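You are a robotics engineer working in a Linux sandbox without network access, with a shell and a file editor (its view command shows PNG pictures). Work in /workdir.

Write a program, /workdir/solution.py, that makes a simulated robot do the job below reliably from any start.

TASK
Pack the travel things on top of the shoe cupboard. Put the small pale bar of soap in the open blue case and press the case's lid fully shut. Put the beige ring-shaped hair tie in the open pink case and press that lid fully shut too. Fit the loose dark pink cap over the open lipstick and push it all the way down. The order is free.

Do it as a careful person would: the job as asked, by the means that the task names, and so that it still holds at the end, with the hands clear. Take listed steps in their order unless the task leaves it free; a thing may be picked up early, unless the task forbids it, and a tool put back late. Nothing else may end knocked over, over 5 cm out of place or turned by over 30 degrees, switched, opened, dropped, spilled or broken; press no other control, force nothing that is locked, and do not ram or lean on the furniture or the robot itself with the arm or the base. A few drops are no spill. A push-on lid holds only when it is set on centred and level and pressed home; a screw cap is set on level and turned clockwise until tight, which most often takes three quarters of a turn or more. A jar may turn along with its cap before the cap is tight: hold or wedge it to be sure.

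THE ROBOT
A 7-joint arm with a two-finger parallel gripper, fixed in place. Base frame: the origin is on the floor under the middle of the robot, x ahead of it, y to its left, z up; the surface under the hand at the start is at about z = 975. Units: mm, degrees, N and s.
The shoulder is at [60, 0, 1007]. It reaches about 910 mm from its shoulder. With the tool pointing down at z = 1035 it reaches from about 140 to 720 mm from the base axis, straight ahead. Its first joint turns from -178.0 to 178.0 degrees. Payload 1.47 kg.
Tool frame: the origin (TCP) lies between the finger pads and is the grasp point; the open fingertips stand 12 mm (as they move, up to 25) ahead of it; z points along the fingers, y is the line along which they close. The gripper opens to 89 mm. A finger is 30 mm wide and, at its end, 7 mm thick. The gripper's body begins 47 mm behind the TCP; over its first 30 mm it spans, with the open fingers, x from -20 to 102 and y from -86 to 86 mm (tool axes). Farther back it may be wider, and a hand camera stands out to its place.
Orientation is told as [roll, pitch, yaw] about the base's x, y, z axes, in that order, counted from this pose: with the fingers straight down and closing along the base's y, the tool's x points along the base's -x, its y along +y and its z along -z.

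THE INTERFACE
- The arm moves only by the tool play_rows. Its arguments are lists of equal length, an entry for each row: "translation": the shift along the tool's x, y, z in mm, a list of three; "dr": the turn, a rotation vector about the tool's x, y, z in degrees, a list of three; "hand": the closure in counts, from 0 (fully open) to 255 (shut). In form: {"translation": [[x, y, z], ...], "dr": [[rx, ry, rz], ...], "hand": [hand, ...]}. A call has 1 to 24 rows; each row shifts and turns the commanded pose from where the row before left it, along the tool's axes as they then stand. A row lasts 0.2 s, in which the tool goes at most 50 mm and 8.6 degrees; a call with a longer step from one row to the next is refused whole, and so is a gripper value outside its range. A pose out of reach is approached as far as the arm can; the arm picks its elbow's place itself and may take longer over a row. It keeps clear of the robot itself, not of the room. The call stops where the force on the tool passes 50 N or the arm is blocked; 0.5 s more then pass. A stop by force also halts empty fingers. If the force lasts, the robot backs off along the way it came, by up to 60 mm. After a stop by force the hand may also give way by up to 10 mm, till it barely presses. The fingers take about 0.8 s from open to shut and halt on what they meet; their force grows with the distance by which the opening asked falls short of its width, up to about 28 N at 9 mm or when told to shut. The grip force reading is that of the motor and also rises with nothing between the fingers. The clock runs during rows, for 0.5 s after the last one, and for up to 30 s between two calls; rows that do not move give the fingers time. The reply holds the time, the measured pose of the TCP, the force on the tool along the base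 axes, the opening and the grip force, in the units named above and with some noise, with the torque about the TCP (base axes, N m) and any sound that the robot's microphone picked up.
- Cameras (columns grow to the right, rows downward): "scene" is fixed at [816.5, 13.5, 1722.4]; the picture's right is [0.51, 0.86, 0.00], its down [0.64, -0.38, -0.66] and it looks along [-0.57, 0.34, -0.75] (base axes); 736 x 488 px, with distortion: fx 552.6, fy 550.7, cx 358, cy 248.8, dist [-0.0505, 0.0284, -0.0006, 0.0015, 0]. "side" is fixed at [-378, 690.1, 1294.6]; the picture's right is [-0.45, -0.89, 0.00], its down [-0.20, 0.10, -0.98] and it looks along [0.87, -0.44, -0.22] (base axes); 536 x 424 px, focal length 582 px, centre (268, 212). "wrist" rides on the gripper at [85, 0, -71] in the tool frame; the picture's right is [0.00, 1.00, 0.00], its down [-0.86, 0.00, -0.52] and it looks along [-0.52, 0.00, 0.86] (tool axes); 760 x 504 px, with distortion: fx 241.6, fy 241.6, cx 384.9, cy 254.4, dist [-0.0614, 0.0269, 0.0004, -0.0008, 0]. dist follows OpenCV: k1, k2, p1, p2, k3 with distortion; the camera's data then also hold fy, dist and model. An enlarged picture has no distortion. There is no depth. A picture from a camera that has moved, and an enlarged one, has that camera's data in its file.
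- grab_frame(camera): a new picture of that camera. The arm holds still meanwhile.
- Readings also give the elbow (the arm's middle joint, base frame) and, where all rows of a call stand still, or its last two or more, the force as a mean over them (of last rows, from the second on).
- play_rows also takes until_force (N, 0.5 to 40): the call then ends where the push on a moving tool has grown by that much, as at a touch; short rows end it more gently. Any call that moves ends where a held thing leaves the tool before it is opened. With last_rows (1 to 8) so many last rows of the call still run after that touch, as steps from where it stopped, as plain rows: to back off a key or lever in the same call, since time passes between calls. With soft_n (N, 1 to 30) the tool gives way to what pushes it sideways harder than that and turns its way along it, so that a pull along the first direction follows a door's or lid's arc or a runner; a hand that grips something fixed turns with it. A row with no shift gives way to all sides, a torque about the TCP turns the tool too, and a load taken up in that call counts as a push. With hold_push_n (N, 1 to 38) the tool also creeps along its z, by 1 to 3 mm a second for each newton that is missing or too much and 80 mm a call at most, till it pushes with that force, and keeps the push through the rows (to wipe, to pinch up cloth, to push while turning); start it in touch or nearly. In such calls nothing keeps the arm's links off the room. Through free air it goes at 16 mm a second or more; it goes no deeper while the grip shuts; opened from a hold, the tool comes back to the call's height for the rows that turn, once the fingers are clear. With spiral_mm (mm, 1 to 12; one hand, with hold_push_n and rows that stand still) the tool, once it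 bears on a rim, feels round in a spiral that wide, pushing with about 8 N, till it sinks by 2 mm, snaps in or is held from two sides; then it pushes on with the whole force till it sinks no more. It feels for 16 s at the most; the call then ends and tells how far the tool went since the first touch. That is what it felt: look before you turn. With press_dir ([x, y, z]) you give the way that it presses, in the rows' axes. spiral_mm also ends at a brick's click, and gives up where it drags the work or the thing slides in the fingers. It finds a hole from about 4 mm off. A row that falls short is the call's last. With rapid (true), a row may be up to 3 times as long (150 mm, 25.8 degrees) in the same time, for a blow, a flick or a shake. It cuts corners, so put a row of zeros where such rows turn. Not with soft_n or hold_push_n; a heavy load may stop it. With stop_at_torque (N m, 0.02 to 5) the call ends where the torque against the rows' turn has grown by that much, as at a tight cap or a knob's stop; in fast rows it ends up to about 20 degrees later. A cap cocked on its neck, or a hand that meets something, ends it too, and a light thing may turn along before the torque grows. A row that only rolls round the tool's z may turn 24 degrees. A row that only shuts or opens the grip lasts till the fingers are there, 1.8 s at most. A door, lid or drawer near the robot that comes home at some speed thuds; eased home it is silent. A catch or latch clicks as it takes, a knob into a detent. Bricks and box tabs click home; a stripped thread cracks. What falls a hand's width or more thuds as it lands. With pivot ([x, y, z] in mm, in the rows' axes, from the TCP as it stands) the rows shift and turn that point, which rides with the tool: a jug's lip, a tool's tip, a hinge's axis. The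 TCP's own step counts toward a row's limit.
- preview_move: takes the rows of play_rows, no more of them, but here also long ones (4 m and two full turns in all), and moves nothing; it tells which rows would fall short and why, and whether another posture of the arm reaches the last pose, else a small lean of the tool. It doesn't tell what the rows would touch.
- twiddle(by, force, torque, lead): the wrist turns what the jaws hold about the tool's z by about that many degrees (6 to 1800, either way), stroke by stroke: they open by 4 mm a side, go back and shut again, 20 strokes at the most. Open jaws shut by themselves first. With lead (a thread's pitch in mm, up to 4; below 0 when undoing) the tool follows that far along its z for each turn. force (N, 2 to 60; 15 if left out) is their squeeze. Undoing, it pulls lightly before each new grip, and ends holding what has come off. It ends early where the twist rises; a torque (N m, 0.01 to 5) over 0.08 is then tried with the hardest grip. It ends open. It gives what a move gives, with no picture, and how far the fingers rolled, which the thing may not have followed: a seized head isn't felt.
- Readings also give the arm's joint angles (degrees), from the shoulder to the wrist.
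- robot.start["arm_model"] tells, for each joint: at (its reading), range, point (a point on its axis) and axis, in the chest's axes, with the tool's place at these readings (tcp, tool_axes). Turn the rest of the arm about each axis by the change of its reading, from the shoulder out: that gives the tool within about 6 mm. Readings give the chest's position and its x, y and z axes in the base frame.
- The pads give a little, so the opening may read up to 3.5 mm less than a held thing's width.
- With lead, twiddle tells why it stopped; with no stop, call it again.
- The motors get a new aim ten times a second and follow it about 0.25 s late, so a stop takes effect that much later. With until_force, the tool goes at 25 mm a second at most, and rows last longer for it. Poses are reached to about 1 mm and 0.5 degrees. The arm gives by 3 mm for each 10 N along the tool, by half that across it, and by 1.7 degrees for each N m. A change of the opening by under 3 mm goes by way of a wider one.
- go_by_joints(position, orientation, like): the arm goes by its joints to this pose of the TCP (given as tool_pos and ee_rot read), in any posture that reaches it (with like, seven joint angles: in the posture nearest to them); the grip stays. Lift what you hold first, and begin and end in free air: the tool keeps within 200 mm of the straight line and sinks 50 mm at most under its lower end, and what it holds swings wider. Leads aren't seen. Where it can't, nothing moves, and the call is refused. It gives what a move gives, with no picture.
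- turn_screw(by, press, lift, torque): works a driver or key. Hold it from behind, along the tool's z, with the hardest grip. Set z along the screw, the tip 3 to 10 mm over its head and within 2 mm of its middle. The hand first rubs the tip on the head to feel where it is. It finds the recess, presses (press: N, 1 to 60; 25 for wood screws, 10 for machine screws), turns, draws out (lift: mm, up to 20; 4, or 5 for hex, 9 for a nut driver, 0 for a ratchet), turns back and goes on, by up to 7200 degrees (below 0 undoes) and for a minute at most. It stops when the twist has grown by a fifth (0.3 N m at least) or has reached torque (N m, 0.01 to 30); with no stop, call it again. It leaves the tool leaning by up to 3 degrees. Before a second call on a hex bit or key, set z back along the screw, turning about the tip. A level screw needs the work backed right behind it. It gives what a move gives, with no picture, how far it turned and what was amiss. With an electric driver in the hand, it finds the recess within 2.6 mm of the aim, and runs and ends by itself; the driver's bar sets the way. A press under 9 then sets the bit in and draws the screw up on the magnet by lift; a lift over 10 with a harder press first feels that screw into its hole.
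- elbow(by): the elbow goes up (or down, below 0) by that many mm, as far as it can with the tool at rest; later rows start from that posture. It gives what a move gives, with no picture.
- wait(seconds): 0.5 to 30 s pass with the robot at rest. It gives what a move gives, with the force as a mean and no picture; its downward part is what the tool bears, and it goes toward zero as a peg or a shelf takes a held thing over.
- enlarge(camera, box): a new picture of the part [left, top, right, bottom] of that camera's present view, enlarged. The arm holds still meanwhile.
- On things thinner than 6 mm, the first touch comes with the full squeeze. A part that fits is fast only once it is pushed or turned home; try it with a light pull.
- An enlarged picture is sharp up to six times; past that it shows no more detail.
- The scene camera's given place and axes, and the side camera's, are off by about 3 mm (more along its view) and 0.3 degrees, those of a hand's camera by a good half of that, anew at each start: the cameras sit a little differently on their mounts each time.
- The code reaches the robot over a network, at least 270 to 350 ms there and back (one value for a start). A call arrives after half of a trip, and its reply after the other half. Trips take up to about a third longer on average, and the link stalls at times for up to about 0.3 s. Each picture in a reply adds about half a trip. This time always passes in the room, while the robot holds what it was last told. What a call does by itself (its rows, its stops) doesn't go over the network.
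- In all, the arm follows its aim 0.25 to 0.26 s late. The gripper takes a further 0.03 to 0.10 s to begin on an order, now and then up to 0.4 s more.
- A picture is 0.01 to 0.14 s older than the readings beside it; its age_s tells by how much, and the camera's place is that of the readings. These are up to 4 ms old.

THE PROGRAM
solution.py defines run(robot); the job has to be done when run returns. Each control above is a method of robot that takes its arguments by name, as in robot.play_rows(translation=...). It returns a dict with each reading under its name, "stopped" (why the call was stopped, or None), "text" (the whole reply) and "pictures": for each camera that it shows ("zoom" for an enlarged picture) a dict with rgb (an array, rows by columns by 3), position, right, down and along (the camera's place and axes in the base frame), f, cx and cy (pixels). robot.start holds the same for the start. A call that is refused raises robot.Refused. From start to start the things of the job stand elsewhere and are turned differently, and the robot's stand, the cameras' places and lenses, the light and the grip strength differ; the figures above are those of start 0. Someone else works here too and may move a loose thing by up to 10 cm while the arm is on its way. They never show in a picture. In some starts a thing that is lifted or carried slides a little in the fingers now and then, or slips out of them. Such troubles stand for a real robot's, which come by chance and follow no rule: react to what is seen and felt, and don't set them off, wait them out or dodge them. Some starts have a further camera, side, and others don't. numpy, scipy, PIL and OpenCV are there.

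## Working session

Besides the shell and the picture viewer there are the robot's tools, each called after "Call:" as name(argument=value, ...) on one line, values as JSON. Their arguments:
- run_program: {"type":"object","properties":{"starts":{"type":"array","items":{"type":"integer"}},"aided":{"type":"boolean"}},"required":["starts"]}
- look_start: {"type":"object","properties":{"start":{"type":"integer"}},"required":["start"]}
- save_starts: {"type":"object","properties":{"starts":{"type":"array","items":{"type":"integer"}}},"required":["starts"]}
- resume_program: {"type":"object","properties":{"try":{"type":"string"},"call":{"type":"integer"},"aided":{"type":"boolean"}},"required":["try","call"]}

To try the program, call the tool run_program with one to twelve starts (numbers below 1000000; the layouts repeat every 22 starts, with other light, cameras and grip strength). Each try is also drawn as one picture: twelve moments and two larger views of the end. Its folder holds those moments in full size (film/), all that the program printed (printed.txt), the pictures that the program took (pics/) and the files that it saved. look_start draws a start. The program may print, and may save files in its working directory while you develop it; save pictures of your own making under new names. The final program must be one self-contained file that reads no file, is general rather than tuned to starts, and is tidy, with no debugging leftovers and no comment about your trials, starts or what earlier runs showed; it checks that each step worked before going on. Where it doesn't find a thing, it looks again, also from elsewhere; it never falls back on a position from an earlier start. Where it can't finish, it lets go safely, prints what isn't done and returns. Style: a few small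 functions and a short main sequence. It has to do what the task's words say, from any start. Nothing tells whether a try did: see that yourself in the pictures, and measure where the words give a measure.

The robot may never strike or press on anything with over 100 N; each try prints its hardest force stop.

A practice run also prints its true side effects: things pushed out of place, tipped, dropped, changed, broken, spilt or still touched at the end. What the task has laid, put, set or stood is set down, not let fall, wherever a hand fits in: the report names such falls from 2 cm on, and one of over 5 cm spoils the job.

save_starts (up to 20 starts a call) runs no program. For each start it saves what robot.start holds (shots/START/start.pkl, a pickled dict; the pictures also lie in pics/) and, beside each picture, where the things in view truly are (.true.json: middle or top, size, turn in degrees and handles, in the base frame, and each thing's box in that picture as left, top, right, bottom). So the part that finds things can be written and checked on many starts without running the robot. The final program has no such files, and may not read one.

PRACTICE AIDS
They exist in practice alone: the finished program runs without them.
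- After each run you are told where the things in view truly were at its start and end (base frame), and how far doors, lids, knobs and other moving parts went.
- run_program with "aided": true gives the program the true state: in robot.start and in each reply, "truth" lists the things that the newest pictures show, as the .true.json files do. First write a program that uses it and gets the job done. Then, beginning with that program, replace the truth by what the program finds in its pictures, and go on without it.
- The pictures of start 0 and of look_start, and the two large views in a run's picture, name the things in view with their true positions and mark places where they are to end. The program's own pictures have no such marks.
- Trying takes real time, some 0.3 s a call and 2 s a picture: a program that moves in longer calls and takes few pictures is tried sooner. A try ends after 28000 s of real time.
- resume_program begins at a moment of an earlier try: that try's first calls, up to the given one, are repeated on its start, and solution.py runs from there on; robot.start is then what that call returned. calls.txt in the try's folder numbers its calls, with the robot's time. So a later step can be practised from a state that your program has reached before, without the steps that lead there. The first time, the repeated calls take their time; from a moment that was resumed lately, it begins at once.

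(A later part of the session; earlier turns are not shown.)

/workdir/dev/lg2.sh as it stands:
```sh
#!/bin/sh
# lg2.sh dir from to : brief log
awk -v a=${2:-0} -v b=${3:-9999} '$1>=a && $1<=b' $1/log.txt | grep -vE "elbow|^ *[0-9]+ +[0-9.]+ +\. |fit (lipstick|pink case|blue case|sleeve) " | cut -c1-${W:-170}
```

```bash
cd /workdir; sh dev/lg2.sh runs/021_start9 20 | grep -vE "fit cap|offset|slide \[| 3 0\." | head -60; echo; sh dev/lg2.sh runs/021_start7 212 228; grep -A12 "^220 " runs/021_start7/log.txt | tail -1 >/dev/null; awk '$1>=220 && $1<=228' runs/021_start7/log.txt | grep " \. " | cut -c1-330; awk '$1>=166 && $1<=170' runs/021_start7/log.txt | cut -c1-200
```

```text
 20   40.0   lowered 0.34
 21   42.2 == put_in blue case
 26   52.2 TESTDROP soap row 0 of 5
 28   58.8 SETBACK go the soap slipped out of the fingers
 29   60.8 SURVEY
 33   66.0   TRUTH soap [457.0, 176.0, 1120.0, 119.0, 0.0] -> [460.0, 182.0, 988.0, 132.0, 0.0]
 39   73.3 == slide_to_middle soap blue case
 44   82.7   fit soap 1 0.59 [458.0, 182.2, 978.0, -49.4, 0.0] err 2.1 -1
 48   93.1   lowered -0.20
 53   99.1   TRUTH soap [460.0, 182.0, 988.0, 132.0, 0.0] -> [458.0, 177.0, 988.0, 126.0, 0.0]
 55  101.2   fit soap 1 0.59 [456.7, 177.7, 978.0, -55.9, 0.0] err 1.5 -2
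 59  112.6   lowered -0.10
 66  120.5   fit soap 1 0.61 [455.8, 175.6, 978.0, -55.4, 0.0] err 1.4 1
 66  120.5 == pick soap
 69  125.8   fit soap 1 0.57 [454.5, 174.7, 978.0, -55.3, 0.0] err 2.5 1
 73  133.8   fit soap 1 0.46 [455.1, 174.7, 978.0, -56.1, 0.0] err 1.9 -0
 73  133.8 plan soap [454.5, 174.7, 1005.6, 34.7, 0.0, 0.0] rel 10.80 0 53
 75  138.3   lowered -0.92
 76  140.4 == put_in blue case
 83  151.3 plan blue case [456.2, 174.9, 1006.0, 28.7, -4.4, -2.4] rel 4.90
 85  156.1   lowered 0.75
 87  161.0 == check_inside soap blue case
 90  163.8   TRUTH soap [457.0, 175.0, 1030.0, 119.0, 5.0] -> [458.0, 177.0, 988.0, 118.0, 0.0]
 90  163.8   fit soap 1 0.58 [455.3, 177.3, 978.0, -63.6, 0.0] err 2.7 -2
 90  163.8 == shut_lid blue case
 95  173.5 plan blue case [389.1, 137.3, 1089.2, 29.4, 0.0, 0.0] rel 6.75
 98  183.8   pressed to 40.20
 99  185.6 == pick hair tie
102  191.7   fit hair tie 1 0.68 [390.3, 524.2, 975.0, 164.5, 0.0] err 0.8 0
106  199.9   fit hair tie 1 0.72 [390.7, 524.3, 975.0, 165.1, 0.0] err 1.0 0
106  199.9 plan hair tie [390.3, 524.2, 999.2, 100.0, -0.0, 0.0] rel 42.22 0 45
108  205.3   lowered -3.17
110  208.7 == put_in pink case
117  221.2 plan pink case [244.5, 396.2, 1003.4, 99.8, -0.8, 4.9] rel 34.75
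119  226.0   lowered 1.51
121  230.9 == check_inside hair tie pink case
125  239.2   TRUTH hair tie [244.0, 396.0, 1024.0, -141.0, 5.0] -> [244.0, 398.0, 982.0, -140.0, 0.0]
125  239.2   fit hair tie 1 0.55 [244.3, 399.3, 978.0, 130.1, 0.0] err 1.4 0
125  239.2 == shut_lid pink case
130  247.5 plan pink case [229.9, 474.7, 1089.2, -78.9, 0.0, -0.0] rel -149.18
133  257.9   pressed to 40.30
134  259.8 == cap_lipstick
134  259.8 == pick cap
141  269.0 plan cap [408.6, 468.8, 1017.0, -80.0, 0.0, -0.0] rel -133.37 0 21
143  273.4   lowered -0.70
144  275.7 == put_cap_on
148  281.2 TESTDROP cap row 1 of 5
150  285.2 SETBACK go the cap slipped out of the fingers
151  287.0 SURVEY
155  293.7   TRUTH cap [395.0, 391.0, 1083.0, -131.0, 0.0] -> [317.0, 408.0, 985.0, -30.0, 90.0]
161  300.9 == cap_lipstick
161  300.9 == find_mouth
165  308.2 == pick cap
165  308.2 SETBACK approach there is no room for the hand at the cap
165  308.2 == cap_lipstick
165  308.2 == find_mouth
169  312.0 == pick cap
169  312.0 SETBACK approach there is no room for the hand at the cap
169  312.0 == cap_lipstick
169  312.0 == find_mouth

212  444.4 == put_cap_on
220  461.6 plan lipstick [570.8, 394.6, 1049.0, -116.7, 4.5, 8.9] rel -154.43
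223  463.6   slide [0.5, 0.0, 0.0] err [-1.0, -0.3, 0.2] tilt 0.00
223  463.6   offset [-0.6, 0.0, -0.9]
228  479.4 == slide_to_middle hair tie pink case
221  463.6     . 2  [570.9, 393.9, 1094.1] F [0.3, -0.4, -0.3] g 20.80 28.20 j 63 39 -52 55 139 
224  466.1     . 1 {'until_force': 4} [571.5, 394.4, 1095.7] F [-0.7, -0.2, 0.0] g 20.80 28.60 j 63 39 -52 55 140 
225  470.4     . 17 {'until_force': 2} [570.5, 394.8, 1054.5] F [-0.4, -0.5, 0.7] g 20.80 27.80 j 69 38 -55 66 137 
226  475.4     . 4 {'hold_push_n': 15, 'spiral_mm': 3, 'press_dir': [0.17364817766693036, -0.0034376205767754488, 0.984801753226366]} [570.0, 391.7, 1049.7] F [0.2, -0.2, 0.4] g 20.80 27.70 j 71 36 -56 70 136  !! the tool went since the first touch: [-0.9, -3.0, -0.8] heard: snap stopped in row 4: it sank and bears again, or is 
227  477.5     . 5  [570.1, 392.0, 1048.5] F [0.6, -0.3, 0.1] g 28.70 0.00 j 71 36 -56 70 136 
228  479.4     . 5  [570.7, 393.1, 1138.1] F [-0.2, 0.0, -1.0] g 28.70 0.20 j 57 41 -51 42 142 
166  343.9     . 5  [336.7, 344.9, 1018.6] F [-0.1, -0.7, 0.1] g 20.00 27.50 j 68 1 -17 106 10 
166  343.9 == put_cap_on
167  349.6     . 24  [464.6, 334.9, 1140.6] F [-0.7, 0.2, 0.2] g 20.00 28.50 j 63 14 -30 73 109 
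167  349.6 TESTDROP cap row 4 of 9
168  352.4     . 9  [568.3, 395.7, 1139.5] F [0.6, 0.2, 0.2] g 6.50 0.00 j 50 36 -30 45 144 
169  354.5     . 5  [568.1, 396.0, 1139.2] F [0.8, 0.6, 0.6] g 14.90 0.00 j 51 34 -30 47 144 
169  354.5 SETBACK go the cap slipped out of the fingers
170  356.7     . 3  [508.8, 333.5, 1139.0] F [-0.4, -1.4, 0.4] g 14.90 0.10 j 60 25 -37 60 143 
170  356.7 SURVEY
```

```bash
cd /workdir; for s in 5 0 6; do echo "#### $s"; n=$(grep -m1 "TESTDROP cap" runs/021_start$s/log.txt | awk '{print $1}'); sh dev/lg2.sh runs/021_start$s $n | grep -vE "lowered|== (pick|cap_lip)" | head -42; done; grep -E "fit (lipstick|pink case) 3" runs/021_start9/log.txt | tail -3;  grep "fit cap" runs/021_start9/log.txt | tail -3
```

```text
#### 5
 11   16.8   fit open pads 3 0.60 [0.6, -0.2, 2.0, 0.0, 0.0] 
 11   16.8   fit cap 3 0.52 [441.5, 528.8, 975.0, -109.2, 0.0] err 1.7 0 (old)
 11   16.8   fit cap 3 0.26 [446.1, 537.5, 975.0, -118.7, 90.0] err 10.0 0 (old)
 11   16.8   fit soap 3 0.76 [530.6, 422.7, 975.0, 20.1, 0.0] err 1.6 0
 11   16.8   fit hair tie 3 0.62 [392.2, 499.4, 975.0, 6.1, 0.0] err 1.9 0
 11   16.8 top 45.00 345 [-672, 264] mount [-0.6, -0.2, 2.0] white [10.9, 10.2, 9.0] clutter 1782
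 15   32.0   fit soap 1 0.78 [532.6, 422.1, 975.0, 19.4, 0.0] err 0.6 -1
 19   40.3   fit soap 1 0.84 [531.8, 422.4, 975.0, 20.0, 0.0] err 0.5 0
 19   40.3 plan soap [530.9, 421.5, 1005.9, 199.4, 4.7, 1.7] rel 157.54 -5 32
 22   47.0 == put_in blue case
 31   69.4 plan blue case [357.1, 256.2, 1008.5, -90.7, 0.1, 5.0] rel -131.48
 35   78.9 == check_inside soap blue case
 38   81.7   TRUTH soap [357.0, 258.0, 1029.0, -91.0, 0.0] -> [357.0, 258.0, 988.0, -91.0, 0.0]
 38   81.7   fit soap 1 0.48 [358.4, 258.3, 978.0, -270.6, 0.0] err 1.5 0
 38   81.7 == shut_lid blue case
 43   89.7 plan blue case [357.9, 333.6, 1089.2, -91.0, -0.0, -0.0] rel -139.24
 46   99.9   pressed to 40.30
 50  109.8   fit hair tie 1 0.63 [393.8, 499.4, 975.0, 43.7, 0.0] err 0.5 0
 54  118.2   fit hair tie 1 0.65 [393.4, 498.5, 975.0, 50.3, 0.0] err 0.8 0
 54  118.2 plan hair tie [393.8, 499.4, 999.2, 10.0, 0.0, 0.0] rel -46.24 0 45
 58  126.8 == put_in pink case
 62  133.8 TESTDROP hair tie row 2 of 5
 64  140.5 SETBACK go the hair tie slipped out of the fingers
 65  142.5 SURVEY
 68  146.0   TRUTH hair tie [254.0, 448.0, 1119.0, 158.0, 5.0] -> [253.0, 447.0, 982.0, 160.0, 0.0]
 74  153.2   fit cap 3 0.54 [441.7, 528.9, 975.0, 247.4, 0.0] err 1.5 0
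 74  153.2   fit cap 3 0.26 [437.4, 536.9, 975.0, 113.4, 90.0] err 10.5 0
 74  153.2   fit hair tie 3 0.16 [250.0, 448.3, 975.0, 155.8, 0.0] err 3.3 0
 77  162.8   fit hair tie 1 0.03 [315.7, 221.6, 1015.0, -128.8, 0.0] err 234.0 0
 80  169.4   fit hair tie 1 0.49 [252.3, 447.2, 978.0, -69.2, 0.0] err 0.8 0
 80  169.4 == slide_to_middle hair tie pink case
 85  174.4   fit hair tie 1 0.49 [252.5, 447.4, 978.0, -109.5, 0.0] err 0.7 0
 88  179.8   fit hair tie 1 0.52 [252.4, 446.9, 978.0, -110.0, 0.0] err 0.6 0
 92  187.8   fit hair tie 1 0.41 [251.7, 447.2, 978.0, -111.0, 0.0] err 1.4 0
 92  187.8 plan hair tie [253.6, 446.7, 1003.3, -10.0, -4.9, 0.9] rel -76.57 -5 45
 96  196.8 == put_in pink case
 99  200.0   TRUTH pink case [254.0, 446.0, 993.0, -7.0, 0.0] -> [251.0, 446.0, 993.0, -6.0, 0.0]
103  208.2 plan pink case [251.6, 448.0, 1005.8, -4.5, -5.0, 0.4] rel -71.38
107  217.9 == check_inside hair tie pink case
110  220.9   TRUTH hair tie [250.0, 450.0, 1024.0, 173.0, 3.0] -> [251.0, 449.0, 982.0, 173.0, 0.0]
110  220.9   fit hair tie 1 0.48 [249.7, 450.1, 978.0, -127.1, 0.0] err 1.7 0
110  220.9 == shut_lid pink case
#### 0
 93  188.1 TESTDROP cap row 1 of 5
 95  192.6 SETBACK go the cap slipped out of the fingers
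 96  194.6 SURVEY
 99  198.0   TRUTH lipstick [372.0, 286.0, 1008.0, 68.0, 0.0] -> [373.0, 282.0, 1008.0, 69.0, 0.0]
 99  198.0   TRUTH cap [370.0, 284.0, 1085.0, -140.0, 0.0] -> [366.0, 348.0, 985.0, -59.0, 90.0]
105  205.5   fit cap 3 0.35 [371.6, 282.8, 975.0, -195.8, 0.0] err 65.4 0
105  205.5   fit cap 3 0.56 [365.8, 347.6, 975.0, 30.5, 90.0] err 0.4 0
105  205.5 == find_mouth
109  212.0   fit cap 1 0.56 [364.5, 346.9, 975.0, 30.1, 90.0] err 1.9 0
112  217.3   fit cap 1 0.68 [366.0, 347.8, 975.0, 211.0, 90.0] err 0.2 0
116  224.1   fit cap 1 0.65 [366.5, 348.5, 975.0, 210.3, 90.0] err 0.8 0
116  224.1 plan cap [378.7, 355.4, 1005.2, 31.0, -25.7, -15.5] rel -17.07 -30 21
119  231.1 == set_down [331.5, 324.6, 1012.3, 30.0, 52.0, 30.0]
128  252.2   TRUTH cap [366.0, 348.0, 985.0, -59.0, 90.0] -> [349.0, 336.0, 996.0, -131.0, 0.0]
128  252.2   fit cap 1 0.60 [348.7, 335.3, 975.0, 276.0, 0.0] err 0.8 0
132  258.3   fit cap 1 0.67 [348.5, 335.6, 975.0, 278.2, 0.0] err 0.7 0
132  258.3 plan cap [348.7, 335.3, 1017.0, 30.0, 0.0, 0.0] rel -19.27 0 21
135  265.2 == put_cap_on
142  274.0 plan lipstick [371.6, 280.0, 1048.2, 33.5, 0.0, 0.0] rel -8.47
145  276.1   slide [-0.8, 0.0, -0.5] err [-0.6, 0.4, -0.6] tilt 0.00
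145  276.1   offset [0.8, 1.2, 2.6]
149  280.0   slide [-0.8, 0.0, -0.5] err [-0.2, -0.5, -0.1] tilt 0.00
149  280.0   offset [-0.4, -0.8, 0.1]
150  282.6 TESTDROP cap row 6 of 17
152  287.4 SETBACK put_cap_on the cap met the tip of the lipstick
152  287.4 == set_down [348.1, 335.1, 1018.1, 29.9, -0.2, 0.3]
158  300.6 SURVEY
161  303.9   TRUTH cap [373.0, 281.0, 1072.0, -128.0, 0.0] -> [337.0, 329.0, 985.0, -62.0, 90.0]
167  312.0   fit cap 3 0.35 [372.4, 283.0, 975.0, 397.7, 0.0] err 58.1 0
167  312.0   fit cap 3 0.54 [336.7, 329.0, 975.0, 387.7, 90.0] err 0.3 0
167  312.0 == find_mouth
171  318.4   fit cap 1 0.51 [336.5, 329.2, 975.0, 387.0, 90.0] err 0.5 0
174  324.4   fit cap 1 0.80 [336.5, 328.9, 975.0, 387.5, 90.0] err 0.5 0
178  331.0   fit cap 1 0.80 [336.4, 328.8, 975.0, 387.7, 90.0] err 0.6 0
178  331.0 plan cap [320.4, 320.6, 1002.3, 27.5, 48.8, 25.4] rel -23.46 55 21
181  338.0 == set_down [363.5, 342.9, 1013.1, 30.0, -30.3, -17.5]
190  358.3   TRUTH cap [337.0, 329.0, 985.0, -62.0, 90.0] -> [349.0, 334.0, 996.0, -129.0, 0.0]
190  358.3   fit cap 1 0.67 [348.5, 333.7, 975.0, 377.7, 0.0] err 0.6 0
194  364.3   fit cap 1 0.69 [348.6, 333.6, 975.0, 379.8, 0.0] err 0.6 0
194  364.3 plan cap [348.5, 333.7, 1017.0, 60.0, 0.0, 0.0] rel 10.84 0 21
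197  371.3 == put_cap_on
204  380.1 plan lipstick [370.2, 280.2, 1048.3, 48.2, 0.0, 0.0] rel 6.08
#### 6
 90  183.5 == put_cap_on
 90  183.5 TESTDROP cap row 9 of 24
 92  191.3 SETBACK go the cap slipped out of the fingers
 92  191.3 SURVEY
 96  196.0   TRUTH cap [471.0, 414.0, 996.0, -135.0, 0.0] -> [384.0, 318.0, 985.0, -68.0, 90.0]
102  202.9   fit cap 3 0.31 [392.8, 322.2, 975.0, 198.7, 0.0] err 9.8 0
102  202.9   fit cap 3 0.55 [383.0, 317.7, 975.0, 200.7, 90.0] err 1.0 0
102  202.9 == find_mouth
106  210.5   fit cap 1 0.63 [382.6, 316.8, 975.0, 201.8, 90.0] err 1.8 0
106  210.5 SETBACK approach there is no room for the hand at the cap
106  210.5 == find_mouth
110  214.3   fit cap 1 0.63 [382.3, 316.8, 975.0, 201.7, 90.0] err 2.1 0
110  214.3 SETBACK approach there is no room for the hand at the cap
110  214.3 == find_mouth
114  218.3   fit cap 1 0.63 [382.3, 316.7, 975.0, 201.7, 90.0] err 2.1 0
117  224.3   fit cap 1 0.78 [383.2, 317.5, 975.0, 200.3, 90.0] err 0.9 0
121  231.0   fit cap 1 0.75 [383.1, 318.1, 975.0, 199.8, 90.0] err 0.9 0
121  231.0 plan cap [391.7, 320.7, 1001.5, 20.3, 0.0, 0.0] rel -23.77 0 21
124  237.5 == set_down [379.7, 232.4, 1002.3, 150.0, -0.0, 0.0]
130  257.1 == find_mouth
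133  262.9   TRUTH cap [384.0, 318.0, 985.0, -68.0, 90.0] -> [384.0, 230.0, 985.0, 60.0, 90.0]
134  262.9   fit cap 1 0.78 [384.8, 228.3, 975.0, 149.6, 90.0] err 1.9 0
137  270.5   fit cap 1 0.59 [385.3, 229.4, 975.0, 148.3, 90.0] err 1.4 0
141  276.9   fit cap 1 0.68 [385.4, 229.1, 975.0, 149.1, 90.0] err 1.7 0
141  276.9 plan cap [388.8, 227.2, 1004.3, -31.7, 12.8, -7.9] rel -66.38 15 21
144  283.4 == set_down [338.6, 200.5, 1004.6, -30.0, 13.0, -7.5]
150  299.1 == find_mouth
153  304.6   TRUTH cap [384.0, 230.0, 985.0, 60.0, 90.0] -> [334.0, 204.0, 985.0, 60.0, 90.0]
154  304.6   fit cap 1 0.76 [334.3, 202.2, 975.0, 149.6, 90.0] err 1.8 0
157  311.6   fit cap 1 0.63 [335.1, 203.5, 975.0, 150.4, 90.0] err 1.2 0
161  317.7   fit cap 1 0.54 [335.3, 202.5, 975.0, 152.1, 90.0] err 2.0 0
161  317.7 plan cap [348.5, 195.8, 1005.0, -29.6, -30.4, 17.3] rel -63.74 -35 21
164  324.2 == set_down [325.4, 208.1, 1011.9, -30.0, 47.6, -27.5]
173  344.1   TRUTH cap [334.0, 204.0, 985.0, 60.0, 90.0] -> [343.0, 199.0, 996.0, 61.0, 180.0]
173  344.1   fit cap 1 0.68 [341.3, 200.3, 975.0, 232.5, 0.0] err 2.2 0
177  351.0   fit cap 1 0.61 [341.0, 199.3, 975.0, 224.2, 180.0] err 2.1 0
177  351.0 plan cap [355.8, 191.9, 1014.0, -30.0, -30.3, 17.5] rel -62.98 -35 21
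180  357.5 == set_down [318.3, 212.1, 1002.1, -30.0, 47.6, -27.5]
186  374.8 == find_mouth
189  381.2   TRUTH cap [343.0, 199.0, 996.0, 61.0, 180.0] -> [334.0, 202.0, 985.0, 60.0, 90.0]
190  381.2   fit cap 1 0.77 [333.2, 202.1, 975.0, 149.8, 90.0] err 0.8 0
193  389.6   fit cap 1 0.65 [333.9, 203.0, 975.0, 150.2, 90.0] err 1.0 0
 39   73.3   fit lipstick 3 0.19 [385.4, 401.4, 975.0, -38.3, 90.0] err 14.9 0
161  300.9   fit lipstick 3 0.40 [396.0, 391.6, 975.0, -58.8, 0.0] err 1.2 0
161  300.9   fit lipstick 3 0.20 [386.0, 400.0, 975.0, -39.3, 90.0] err 14.2 0
165  308.2   fit cap 1 0.67 [316.0, 407.3, 975.0, 239.8, 90.0] err 1.2 0
169  312.0   fit cap 1 0.65 [316.0, 407.3, 975.0, 239.8, 90.0] err 1.2 0
173  315.6   fit cap 1 0.66 [316.1, 407.3, 975.0, 239.8, 90.0] err 1.1 0
```

```bash
cd /workdir/dev; ls; cat mk.sh mkd.sh; cat p1_geom.py p2_see.py
```

```text
base.py
base2.py
col.py
dbg.py
e1.py
ed.py
ev1.py
ev10.py
ev11.pk
ev11.py
ev12.pk
ev12.py
ev13.py
ev14.py
ev2.py
ev3.py
ev4.py
ev5.py
ev6.py
ev7.py
ev8.py
ev9.py
good_018.py
he.pk
lab.py
lay.py
lg.sh
lg2.sh
m1.png
m2.png
mini.py
mk.sh
mkd.sh
mkt.sh
mont.py
ortho.py
p1_geom.py
p2_see.py
p3_top.py
p4_arm.py
p5_scene.py
p6_job.py
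pk.py
plan1.py
plan2.py
sol.py
st.py
sum.sh
t.py
t1.png
t2.png
t_cap.py
t_drop.py
t_look.py
t_unw.py
tile.py
top1.py
vw.py
z1.py
z2.py
z3.py
z4.py
z5.py
#!/bin/sh
cd /workdir; cat dev/p1_geom.py dev/p2_see.py dev/p3_top.py dev/p4_arm.py dev/p5_scene.py dev/p6_job.py > dev/sol.py
if [ "$1" = clean ]; then cp dev/sol.py solution.py; else cat dev/sol.py dev/dbg.py > solution.py; fi
python -c "import ast;ast.parse(open('/workdir/solution.py').read())"; wc -l dev/sol.py
#!/bin/sh
cd /workdir; sh dev/mk.sh; cat dev/sol.py dev/dbg.py dev/${1:-t_drop.py} > solution.py
"""Pack the soap and the hair tie into their cases, shut the lids and cap the lipstick."""
import cv2
import numpy as np
from scipy.spatial.distance import cdist
from scipy.spatial.transform import Rotation

TOP = 975.0                              # height of the cupboard's top
TOP_DEPTH = 360.0
SHOULDER = np.array([60.0, 0.0, 1007.0])
UP = np.array([0.0, 0.0, 1.0])
CAMERA = np.array([85.0, 0.0, -71.0])    # the wrist camera's place on the tool
SOAP, TIE, CAP, LIPSTICK = "soap", "hair tie", "cap", "lipstick"
BLUE, PINK = CASES = "blue case", "pink case"
THINGS = (BLUE, PINK, CAP, LIPSTICK, SOAP, TIE)
HOSTS = {SOAP: BLUE, TIE: PINK, CAP: LIPSTICK}
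RNG = np.random.default_rng(0)


class Setback(Exception):
    """A step did not work; the job looks again and starts that part anew."""


class Postponed(Setback):
    """A step cannot be done as things stand; that part of the job waits till later."""


# ---------------------------------------------------------------- geometry
# A thing's place is [x, y, z, yaw, tilt]. For a case, yaw is toward its front and tilt is the lid's
# angle; a cap or lipstick with a tilt of 90 lies on its side, with its foot toward yaw, and 180 is upside down.
# A hand pose is [x, y, z, heading of the camera's side, lean toward x, lean toward y].

def unit(angle):
    angle = np.radians(angle)
    return np.stack([np.cos(angle), np.sin(angle), 0 * angle], -1)


def wrap(angle):
    return (angle + 180) % 360 - 180


def azimuth(point):
    return np.degrees(np.arctan2(point[1] - SHOULDER[1], point[0] - SHOULDER[0]))


def ring(length, width, radius, z):
    """The outline of a level rectangle with rounded corners."""
    corners = np.repeat([[1, 1, 0], [-1, 1, 0], [-1, -1, 0], [1, -1, 0]], 5, 0)
    arcs = unit(np.add.outer([0, 90, 180, 270], np.linspace(0, 90, 5)).ravel())
    return corners * [length / 2 - radius, width / 2 - radius, 0] + radius * arcs + z * UP


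def rounds(*levels):
    """Circles about the upright axis, each given as (radius, height)."""
    return np.vstack([r * unit(np.arange(0, 360, 18.0)) + z * UP for r, z in levels])


def box_corners(boxes):
    """The corners of boxes that are given as [low corner, high corner]."""
    return np.array(boxes, float)[:, np.array(list(np.ndindex(2, 2, 2))), [0, 1, 2]]


HINGE = np.array([-34.0, 0.0, 38.0])
FLOOR, LID = 3.0, 40.0                   # heights of a case's floor and of its shut lid
HALF_LENGTHS = {CAP: 20.9, LIPSTICK: 33.0}
CASE_BODY = np.vstack([ring(64, 96, 13, 0), ring(68, 100, 15, 4), ring(68, 100, 15, 36)])
CASE_LID = np.vstack([ring(68, 100, 15, 36), ring(68, 100, 15, LID)])
LID_FACE = np.mgrid[-24:25:12, -39:40:13, 38:39].reshape(3, -1).T
SOAP_BODY = np.vstack([ring(47, 26, 5, 0), ring(53, 32, 8, 5), ring(53, 32, 8, 13), ring(47, 26, 5, 18)])
# The convex parts of each thing: (colour, corners, kind).
SHAPES = {
    BLUE: [("blue", CASE_BODY, "solid"), ("blue", CASE_LID, "lid")],
    PINK: [("pink", CASE_BODY, "solid"), ("pink", CASE_LID, "lid")],
    SOAP: [("pale", SOAP_BODY, "solid")],
    TIE: [("beige", rounds((21.7, 1), (22.7, 3), (21.7, 5)), "solid"), ("beige", rounds((16.5, 3)), "hole")],
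    CAP: [("plum", rounds((10.5, 0), (10.5, 39), (9.8, 40.8), (8, 41.8)), "solid")],
    LIPSTICK: [("red", rounds((6, 45.5), (6, 57), (2, 66)), "solid"),
               ("plum", rounds((10.8, 0), (10.8, 30)), "solid")],
    "sleeve": [("gold", rounds((7.8, 44.7), (7.8, 45.7)), "solid"), ("gold", rounds((6.2, 45.7)), "hole")],
    "open pads": [("black", pad, "solid") for pad in box_corners([[[-14, 44.4, -10], [14, 52.7, 28.3]],
                                                                  [[-14, -52.7, -10], [14, -44.4, 28.3]]])],
}
# A circle (radius, height) that lies within each thing whichever way it is turned.
CORES = {BLUE: (25, 30), PINK: (25, 30), SOAP: (11, 12), TIE: (20, 4), CAP: (6, 25), LIPSTICK: (3, 52)}


def placed(name, places, parts=None):
    """The parts of a thing at each of many places: (colour, corners by place, kind)."""
    places = np.atleast_2d(places)
    turn = Rotation.from_euler("z", -places[:, 3:4], degrees=True).as_matrix()
    tilt = Rotation.from_euler("y", places[:, 4:5], degrees=True).as_matrix()
    for colour, corners, kind in parts or SHAPES[name]:
        if kind == "lid":
            corners = (corners - HINGE) @ tilt + HINGE
        elif name in HALF_LENGTHS:
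            half = HALF_LENGTHS[name]
            corners = (corners - half * UP) @ tilt + np.where(places[:, 4, None, None] == 90, 10.5, half) * UP
        yield colour, corners @ turn + places[:, None, :3], kind


def on_axis(name, place, height):
    """The point of a thing that is that high over its foot when it stands."""
    return next(placed(name, place, [(None, height * UP[None], None)]))[1][0, 0]


def hand_pose(point, heading, pitch=0.0):
    """The pose whose fingers lean by pitch toward the camera's side."""
    heading = azimuth(point) + wrap(heading - azimuth(point))
    return np.array([*point, heading, *(pitch * unit(heading)[:2])])


def tool_axes(pose):
    level = np.column_stack([unit(pose[3]), unit(pose[3] - 90), -UP])
    return Rotation.from_rotvec([pose[5], -pose[4], 0], degrees=True).as_matrix() @ level


def fingertip(gap):
    """How far the fingertips stand ahead of the TCP."""
    return np.sqrt(55 ** 2 - max(gap / 2 - 9, 0) ** 2) - 30


def hand_boxes(gap):
    """The hand as boxes [low corner, high corner] in tool axes: pads first, camera and wrist last."""
    tip, side = fingertip(gap), gap / 2
    finger = [[[-15, side, tip - 40], [15, side + 7, tip]], [[-9, side, tip - 42], [9, side + 13.5, tip - 9]],
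              [[-15, side, -60], [15, side + 17, tip - 40]], [[-15, side, -60], [15, side + 27, tip - 50]],
              [[-15, 0, -75], [15, min(side + 48, 86), min(tip - 60, -40)]]]
    boxes = [b for low, high in finger
             for b in ([low, high], [[low[0], -high[1], low[2]], [high[0], -low[1], high[2]]])]
    boxes += [[[-24, -52, -80], [24, 52, -46]], [[-38, -52, -180], [38, 52, -80]],
              [[-56, -25, -118], [-28, 25, -81]], [[35, -6, -126], [85, 6, -86]],
              [[76, -14, -98], [111, 14, -64]], [[-54, -54, -300], [54, 54, -180]]]
    return np.array(boxes, float)


def stretch(pose):
    """How far the arm's wrist is from the shoulder; the arm is straight at 649."""
    fingers = tool_axes(pose)[:, 2]
    flange = pose[:3] - 247 * fingers - SHOULDER
    return np.hypot(flange @ fingers, np.linalg.norm(np.cross(flange, fingers)) - 76)


def within_reach(pose):
    """The pose, leant outward as far as the arm needs it."""
    pose, outward = pose.copy(), unit(azimuth(pose))[:2]
    while stretch(pose) > 638 and pose[4:] @ outward < 45:
        pose[4:] += 2 * outward
    return pose


def shifted(pose, shift):
    return np.array([*(pose[:3] + shift), *pose[3:]])


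def raised(pose, height):
    return shifted(pose, (height - pose[2]) * UP)


def carried(points, start, end):
    """Where points that ride with the hand get to when it goes from one pose to another."""
    return (points - start[:3]) @ tool_axes(start) @ tool_axes(end).T + end[:3]


def pose_of(position, axes, heading):
    """The hand pose with these tool axes whose heading is nearest to the given one."""
    outward = axes[:2, 2]
    lean = outward / max(np.hypot(*outward), 1e-9) * np.degrees(np.arcsin(np.hypot(*outward)))
    ahead = Rotation.from_rotvec([-lean[1], lean[0], 0], degrees=True).apply(axes[:, 0])
    return np.array([*position, heading + wrap(np.degrees(np.arctan2(ahead[1], ahead[0])) - heading), *lean])


# ---------------------------------------------------------------- seeing
# A colour is three ranges: redness, tint (which is 0 on the wood and in its glare) and lightness.
COLOURS = {
    "wood": ((0.2, 0.9), (-0.09, 0.09), (0, 9)),
    "blue": ((-1.0, -0.14), (-0.1, 0.3), (3.5, 9)),
    "pink": ((0.1, 0.58), (0.06, 0.28), (3.5, 9)),
    "pale": ((-0.25, 0.02), (-0.3, 0.0), (4.2, 9)),
    "beige": ((0.0, 0.3), (-0.4, -0.06), (3.4, 9)),
    "plum": ((0.35, 1.02), (0.27, 1.2), (0, 9)),
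    "red": ((0.95, 2.0), (0.25, 0.8), (0, 9)),
    "gold": ((0.0, 0.6), (-0.9, -0.12), (4.0, 9)),
    "black": ((-0.3, 0.25), (-0.3, 0.2), (0, 4.1)),
}


def chroma(logs):
    """Redness, tint and lightness from the logarithms of red, green and blue."""
    redness = logs[..., 0] - logs[..., 1]
    return redness, logs[..., 2] - logs[..., 1] + 0.36 * redness - 0.08, logs[..., 1]


def white_point(pictures):
    """A camera's colour cast, from the bright greys and the wood that its pictures show."""
    pixels = np.vstack([cv2.blur(p["rgb"], (3, 3))[::4, ::4].reshape(-1, 3) for p in pictures]).astype(float)
    pixels = pixels[pixels.max(1) < 245]
    bright = pixels[pixels.sum(1) > np.median(pixels.sum(1))]
    white = np.ones(3)
    for _ in range(3):
        white = np.median(bright[(bright / white).min(1) > 0.65 * (bright / white).max(1)], 0)
        white /= white.mean()
    redness, tint, _ = chroma(np.log(pixels / white + 5))
    white[2] *= np.exp(np.median(tint[(redness > 0.3) & (redness < 0.7)]))
    return white


class View:
    """A picture with its camera; hidden lists convex things, by their corners, that block the view."""

    def __init__(self, picture, white, hidden=()):
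        self.cam = picture
        self.eye = np.array(picture["position"])
        self.logs = np.log(cv2.GaussianBlur(picture["rgb"].astype(np.float32), (0, 0), 0.8) / white + 5)
        self.logs = self.logs.astype(np.float32)
        self.free = cv2.erode(1 - self.cover(hidden), np.ones((7, 7)))
        self.maps = {}

    def cover(self, bodies):
        """A mask of the pixels that these convex bodies take up."""
        mask = np.zeros(self.logs.shape[:2], np.float32)
        for corners in bodies:
            cv2.fillConvexPoly(mask, cv2.convexHull(self.project(corners).round().astype(np.int32)), 1)
        return mask

    def project(self, points):
        cam, rays = self.cam, points - self.eye
        depth = np.maximum(rays @ cam["along"], 1.0)
        x, y = (np.clip(rays @ cam[axis] / depth, -2.5, 2.5) for axis in ("right", "down"))
        if cam.get("dist") is not None:
            k1, k2, p1, p2, k3 = cam["dist"]
            r = np.minimum(x * x + y * y, 1.3 * (cam["cx"] ** 2 + cam["cy"] ** 2) / cam["f"] ** 2)
            gain = 1 + r * (k1 + r * (k2 + r * k3))
            x, y = x * gain + 2 * p1 * x * y + p2 * (r + 2 * x * x), y * gain + p1 * (r + 2 * y * y) + 2 * p2 * x * y
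        return np.stack([cam["f"] * x + cam["cx"], cam.get("fy", cam["f"]) * y + cam["cy"]], -1)

    def likeness(self, colour):
        """For each pixel, from 0 to 1, how well it has that colour."""
        if colour not in self.maps:
            inside = [np.clip(np.minimum(value - low, high - value) / soft + 0.5, 0, 1)
                      for value, (low, high), soft in zip(chroma(self.logs), COLOURS[colour], (0.08, 0.06, 0.4))]
            self.maps[colour] = np.prod(inside, 0) * self.free
        return self.maps[colour]

    def edge(self, spots, across):
        """From 0 to 1, how much the colour changes across each spot."""
        step = np.linalg.norm(sample(self.logs, spots - across) - sample(self.logs, spots + across), axis=-1)
        return step / (step + 0.25)

    def contrast(self, colour, corners, kind, blur):
        """How sharply the outlines of a convex part bound its colour: summed, length in view, whole length."""
        flat = self.project(corners).astype(np.float32)
        extreme = (flat @ unit(np.arange(0, 360, 15.0))[:, :2].T.astype(np.float32)).argmax(1)
        hull = np.take_along_axis(flat, extreme[..., None], 1)
        sides = np.roll(hull, -1, 1) - hull
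        spots = (hull[:, :, None] + sides[:, :, None] * np.float32([[1 / 6], [0.5], [5 / 6]])).reshape(len(hull), -1, 2)
        sides = np.repeat(sides, 3, 1)
        lengths = np.hypot(sides[..., 0], sides[..., 1]) + 1e-6
        pixels = max(1.0, blur * self.cam["f"] / np.linalg.norm(corners[0, 0] - self.eye))
        out = sides[..., ::-1] * np.float32([1, -1]) * ((-pixels if kind == "hole" else pixels) / lengths)[..., None]
        inner, outer = (sample(self.likeness(colour), spots + k * out) for k in (-1.5, 1.5))
        seen = lengths * sample(self.free, spots - out) * sample(self.free, spots + out)
        return (seen * inner * (1 - 0.7 * outer) * self.edge(spots, out)).sum(1), seen.sum(1), lengths.sum(1)


def sample(image, spots):
    return cv2.remap(image, spots.astype(np.float32), None, cv2.INTER_LINEAR)


def support(name, places, views, blur):
    """For each place: how well the views show the thing there, and what share of it is in view."""
    parts = [sum(np.array(view.contrast(*part, blur)) for view in views) for part in placed(name, places)]
    shown, seen, whole = np.stack([parts[0], sum(parts)], 1)
    return np.sqrt(np.prod(shown / (0.8 * seen + 0.2 * whole), 0)), seen[1] / whole[1]


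def filled(name, place, views):
    """A vote of the pixels within a thing's outline at that place: for it if of its colour, most against it if wood."""
    colour, bodies = SHAPES[name][0][0], [corners[0] for _, corners, _ in placed(name, place)]
    return sum((view.cover(bodies) * (4 * view.likeness(colour) - 3 * view.likeness("wood") - view.free)).sum()
               for view in views)


def mouth_up(cap, view):
    """Whether the top of a standing cap is a dark hole in a lighter rim."""
    middle, rim = sample(view.logs[..., 1], view.project(cap[:3] + rounds((3, 41.5), (9.5, 41.5)).reshape(2, -1, 3)))
    return np.median(rim) > np.median(middle) + 0.7


def fit(name, seeds, spread, views, finest=0.6):
    """Breed the best place from the seeds, in ever finer steps; return it with its support."""
    best, size = np.atleast_2d(seeds), spread[0]
    while size > finest / 8:
        trials = best[RNG.integers(len(best), size=max(160, 4 * len(best)))]
        trials = trials + RNG.normal(size=trials.shape) * spread * size / spread[0]
        trials = np.vstack([best, trials])
        scores = support(name, trials, views, np.clip(0.7 * size, finest, 2 if name == TIE else 5))[0]
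        best = trials[np.argsort(-scores)[:max(10, len(best) // 3)]]
        size *= 0.78
    return best[0], support(name, best[:1], views, 2.5 * finest)[0][0]


def search(name, views, cells, allowed, guess):
    """Look for a thing near a guess, and on the allowed cells of a grid where its colour stands out."""
    radius, height = (5, 10) if guess[4] == 90 else CORES[name]
    like = seen = 0
    for view in views:
        for offset in rounds((radius, height))[::3]:
            spots = view.project(cells + offset)
            like, seen = like + sample(view.likeness(SHAPES[name][0][0]), spots), seen + sample(view.free, spots)
    like /= seen + 4
    standing_out = like - cv2.blur(like, (10 + radius, 10 + radius))
    cells = cells[allowed][np.argsort(-standing_out[allowed])[:200]]
    yaws = guess[3] + RNG.uniform(-1, 1, len(cells)) * (180 if len(views) > 1 else 30)
    seeds = np.column_stack([cells, yaws, np.full(len(cells), guess[4])])
    return fit(name, np.vstack([seeds, guess]), [6, 6, 0, 25, 0], views)


def locate(name, views, cells, allowed, guess):
    """The best place of a thing, with its support. It takes several views to tell that its posture has changed."""
    found = search(name, views, cells, allowed, guess)
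    if len(views) > 1 and name in (CAP, LIPSTICK):
        other = search(name, views, cells, allowed, [*guess[:4], 90 * (guess[4] != 90)])
        return other if other[1] > found[1] + 0.08 else found
    if len(views) > 1 and name in CASES:
        other = fit(name, np.tile(found[0] + [0, 0, 0, 180, 0], (30, 1)), [10, 10, 0, 8, 0], views)
        return max(found, other, key=lambda side: filled(name, side[0], views) * side[1])
    return found
```

```bash
cd /workdir/dev; cat p3_top.py p4_arm.py
```

```text
def grid(along, first, second, step):
    """Cells on the plane of the top, over two ranges from the shoulder: along a direction and to its right."""
    a, b = np.meshgrid(np.arange(*first, step), np.arange(*second, step))
    return np.multiply.outer(a, unit(along)) + np.multiply.outer(b, unit(along - 90)) + [*SHOULDER[:2], TOP]


def woodiness(views, cells):
    """For each cell: how many of the views show wood there, and how many show it at all."""
    spots = [view.project(cells) for view in views]
    return (sum(sample(view.likeness("wood"), s) for view, s in zip(views, spots)),
            sum(sample(view.free, s) for view, s in zip(views, spots)))


class Top:
    """The cupboard's top: the direction of the wall behind it, and its edges measured from the shoulder."""

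    def __init__(self, views):
        cells = grid(0.0, (-850, 850), (-850, 850), 6.0)
        woody, seen = woodiness(views, cells)
        is_wood = (woody > 0.55 * seen + 0.1) & (np.linalg.norm(cells - SHOULDER, axis=2) < 850)
        wood, weights = cells[is_wood] - SHOULDER, woody[is_wood] ** 2
        strip = np.concatenate([[-1] * 6, [1] * 6, [0.2] * (int(TOP_DEPTH / 5) - 12), [1] * 6, [-1] * 6])
        angles, marks = np.arange(-180, 180, 1.0), np.arange(170, 900, 5)
        votes = np.array([np.convolve(np.histogram(wood @ unit(a), marks, weights=weights)[0], strip, "valid")
                          for a in angles])
        turn, shift = np.unravel_index(votes.argmax(), votes.shape)
        self.facing, self.front = angles[turn], marks[shift + 6]
        self.out, self.right = unit(self.facing), unit(self.facing - 90)
        self.back = self.front + TOP_DEPTH
        on_top = np.abs(wood @ self.out - self.front - TOP_DEPTH / 2) < TOP_DEPTH / 2
        counts, marks = np.histogram(wood[on_top] @ self.right, np.arange(-900, 900, 12))
        self.ends = marks[np.flatnonzero(counts > 0.4 * counts.max())[[0, -1]]] + [0, 12]
        self.cells = grid(self.facing, (self.front + 10, self.back - 10), self.ends, 4.0)


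# ---------------------------------------------------------------- the arm

class Arm:
    """Moves through hand poses, and remembers what the fingers hold and what was heard."""

    def __init__(self, robot):
        self.robot, self.reading = robot, robot.start
        self.aim = self.measured(azimuth(robot.start["tool_pos"]) - robot.start["joint angles"][6])
        self.opening = 89.0
        self.load = None
        self.heard = ""

    def measured(self, heading=None):
        axes = Rotation.from_euler("xyz", self.reading["ee_rot"], degrees=True).as_matrix() * [-1, 1, -1]
        return pose_of(self.reading["tool_pos"], axes, self.aim[3] if heading is None else heading)

    @property
    def gap(self):
        return self.reading["finger_gap"]

    @property
    def holds(self):
        return self.gap > self.opening + 2.5

    def move(self, *goals, step=40.0, rest=0, **options):
        """Go through the goals in steps of that many mm, then rest for some rows. True if stopped on the way."""
        poses = [self.aim]
        for goal in goals:
            way = goal - poses[-1]
            rows = int(np.ceil(max(np.linalg.norm(way[:3]) / step, np.linalg.norm(way[3:]) / 7)))
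            poses += list(np.linspace(poses[-1], goal, rows + 1)[1:])
        poses += [poses[-1]] * rest
        counts = int(np.interp(self.opening, [0, 18.9, 36.7, 54, 68.1, 88.7], [255, 200, 150, 100, 60, 0]))
        for first in range(0, len(poses) - 1, 24):
            part = poses[first:first + 25]
            axes = [tool_axes(pose) for pose in part]
            self.reading = self.robot.play_rows(
                translation=[((b - a)[:3] @ turn).tolist() for a, b, turn in zip(part, part[1:], axes)],
                dr=[Rotation.from_matrix(a.T @ b).as_rotvec(degrees=True).tolist() for a, b in zip(axes, axes[1:])],
                hand=[counts] * (len(part) - 1), **options)
            self.heard += " ".join(line for line in self.reading["text"].splitlines() if line.startswith("heard"))
            self.aim = part[-1]
            stopped = self.reading["stopped"] or np.linalg.norm(self.reading["tool_pos"] - self.aim[:3]) > 12
            if stopped or "hold_push_n" in options:
                self.aim = self.measured(azimuth(self.reading["tool_pos"]) - self.reading["joint angles"][6])
            if self.load and (not self.holds or "left the tool" in self.reading["text"]):
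                name = self.load.name
                self.let_go()
                raise Setback(f"the {name} slipped out of the fingers")
            if stopped:
                return True
        return False

    def go(self, *goals, **options):
        """A move through free air."""
        if self.move(*goals, **options):
            raise Setback(f"the arm was stopped: {self.reading['stopped'] or 'out of reach'}")

    def raise_elbow(self):
        """Take back the sideways swing that the elbow gathers over many moves."""
        if abs(self.reading["joint angles"][0] - azimuth(self.aim)) > 30:
            self.reading = self.robot.elbow(by=300)

    def settle(self):
        """Let the arm come to rest, and count further moves from where it then is."""
        self.go(rest=2)
        self.aim = self.measured()

    def fingers(self, opening):
        self.opening = opening
        self.move(rest=5)

    def let_go(self):
        self.load = None
        self.fingers(self.gap + 8)


class Load:
    """A held thing: its place while the hand was at the pose where it took it."""

    def __init__(self, name, place, pose, pitch, width):
        self.name, self.place, self.pose, self.pitch, self.width = name, place, pose, pitch, width

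    def corners(self, pose):
        return carried(np.vstack([part[1][0] for part in placed(self.name, self.place)]), self.pose, pose)

    def place_from(self, pose):
        """The place on the top that the thing has when the hand sets it down at that pose."""
        foot, head = carried(np.array([on_axis(self.name, self.place, height) for height in (0, 1)]), self.pose, pose)
        tilt = 90 * round(1 - (head - foot)[2])
        yaw = azimuth(SHOULDER + foot - head) if tilt == 90 else self.place[3] + pose[3] - self.pose[3]
        return np.array([*self.corners(pose).mean(0)[:2], TOP, yaw, tilt])

    def pose_for(self, foot, heading, pitch):
        """The hand pose that has the thing's middle over a spot and its lowest point at that spot's height."""
        pose = hand_pose(foot, heading, pitch)
        corners = self.corners(pose)
        return shifted(pose, foot - [*corners.mean(0)[:2], corners[:, 2].min()])
```

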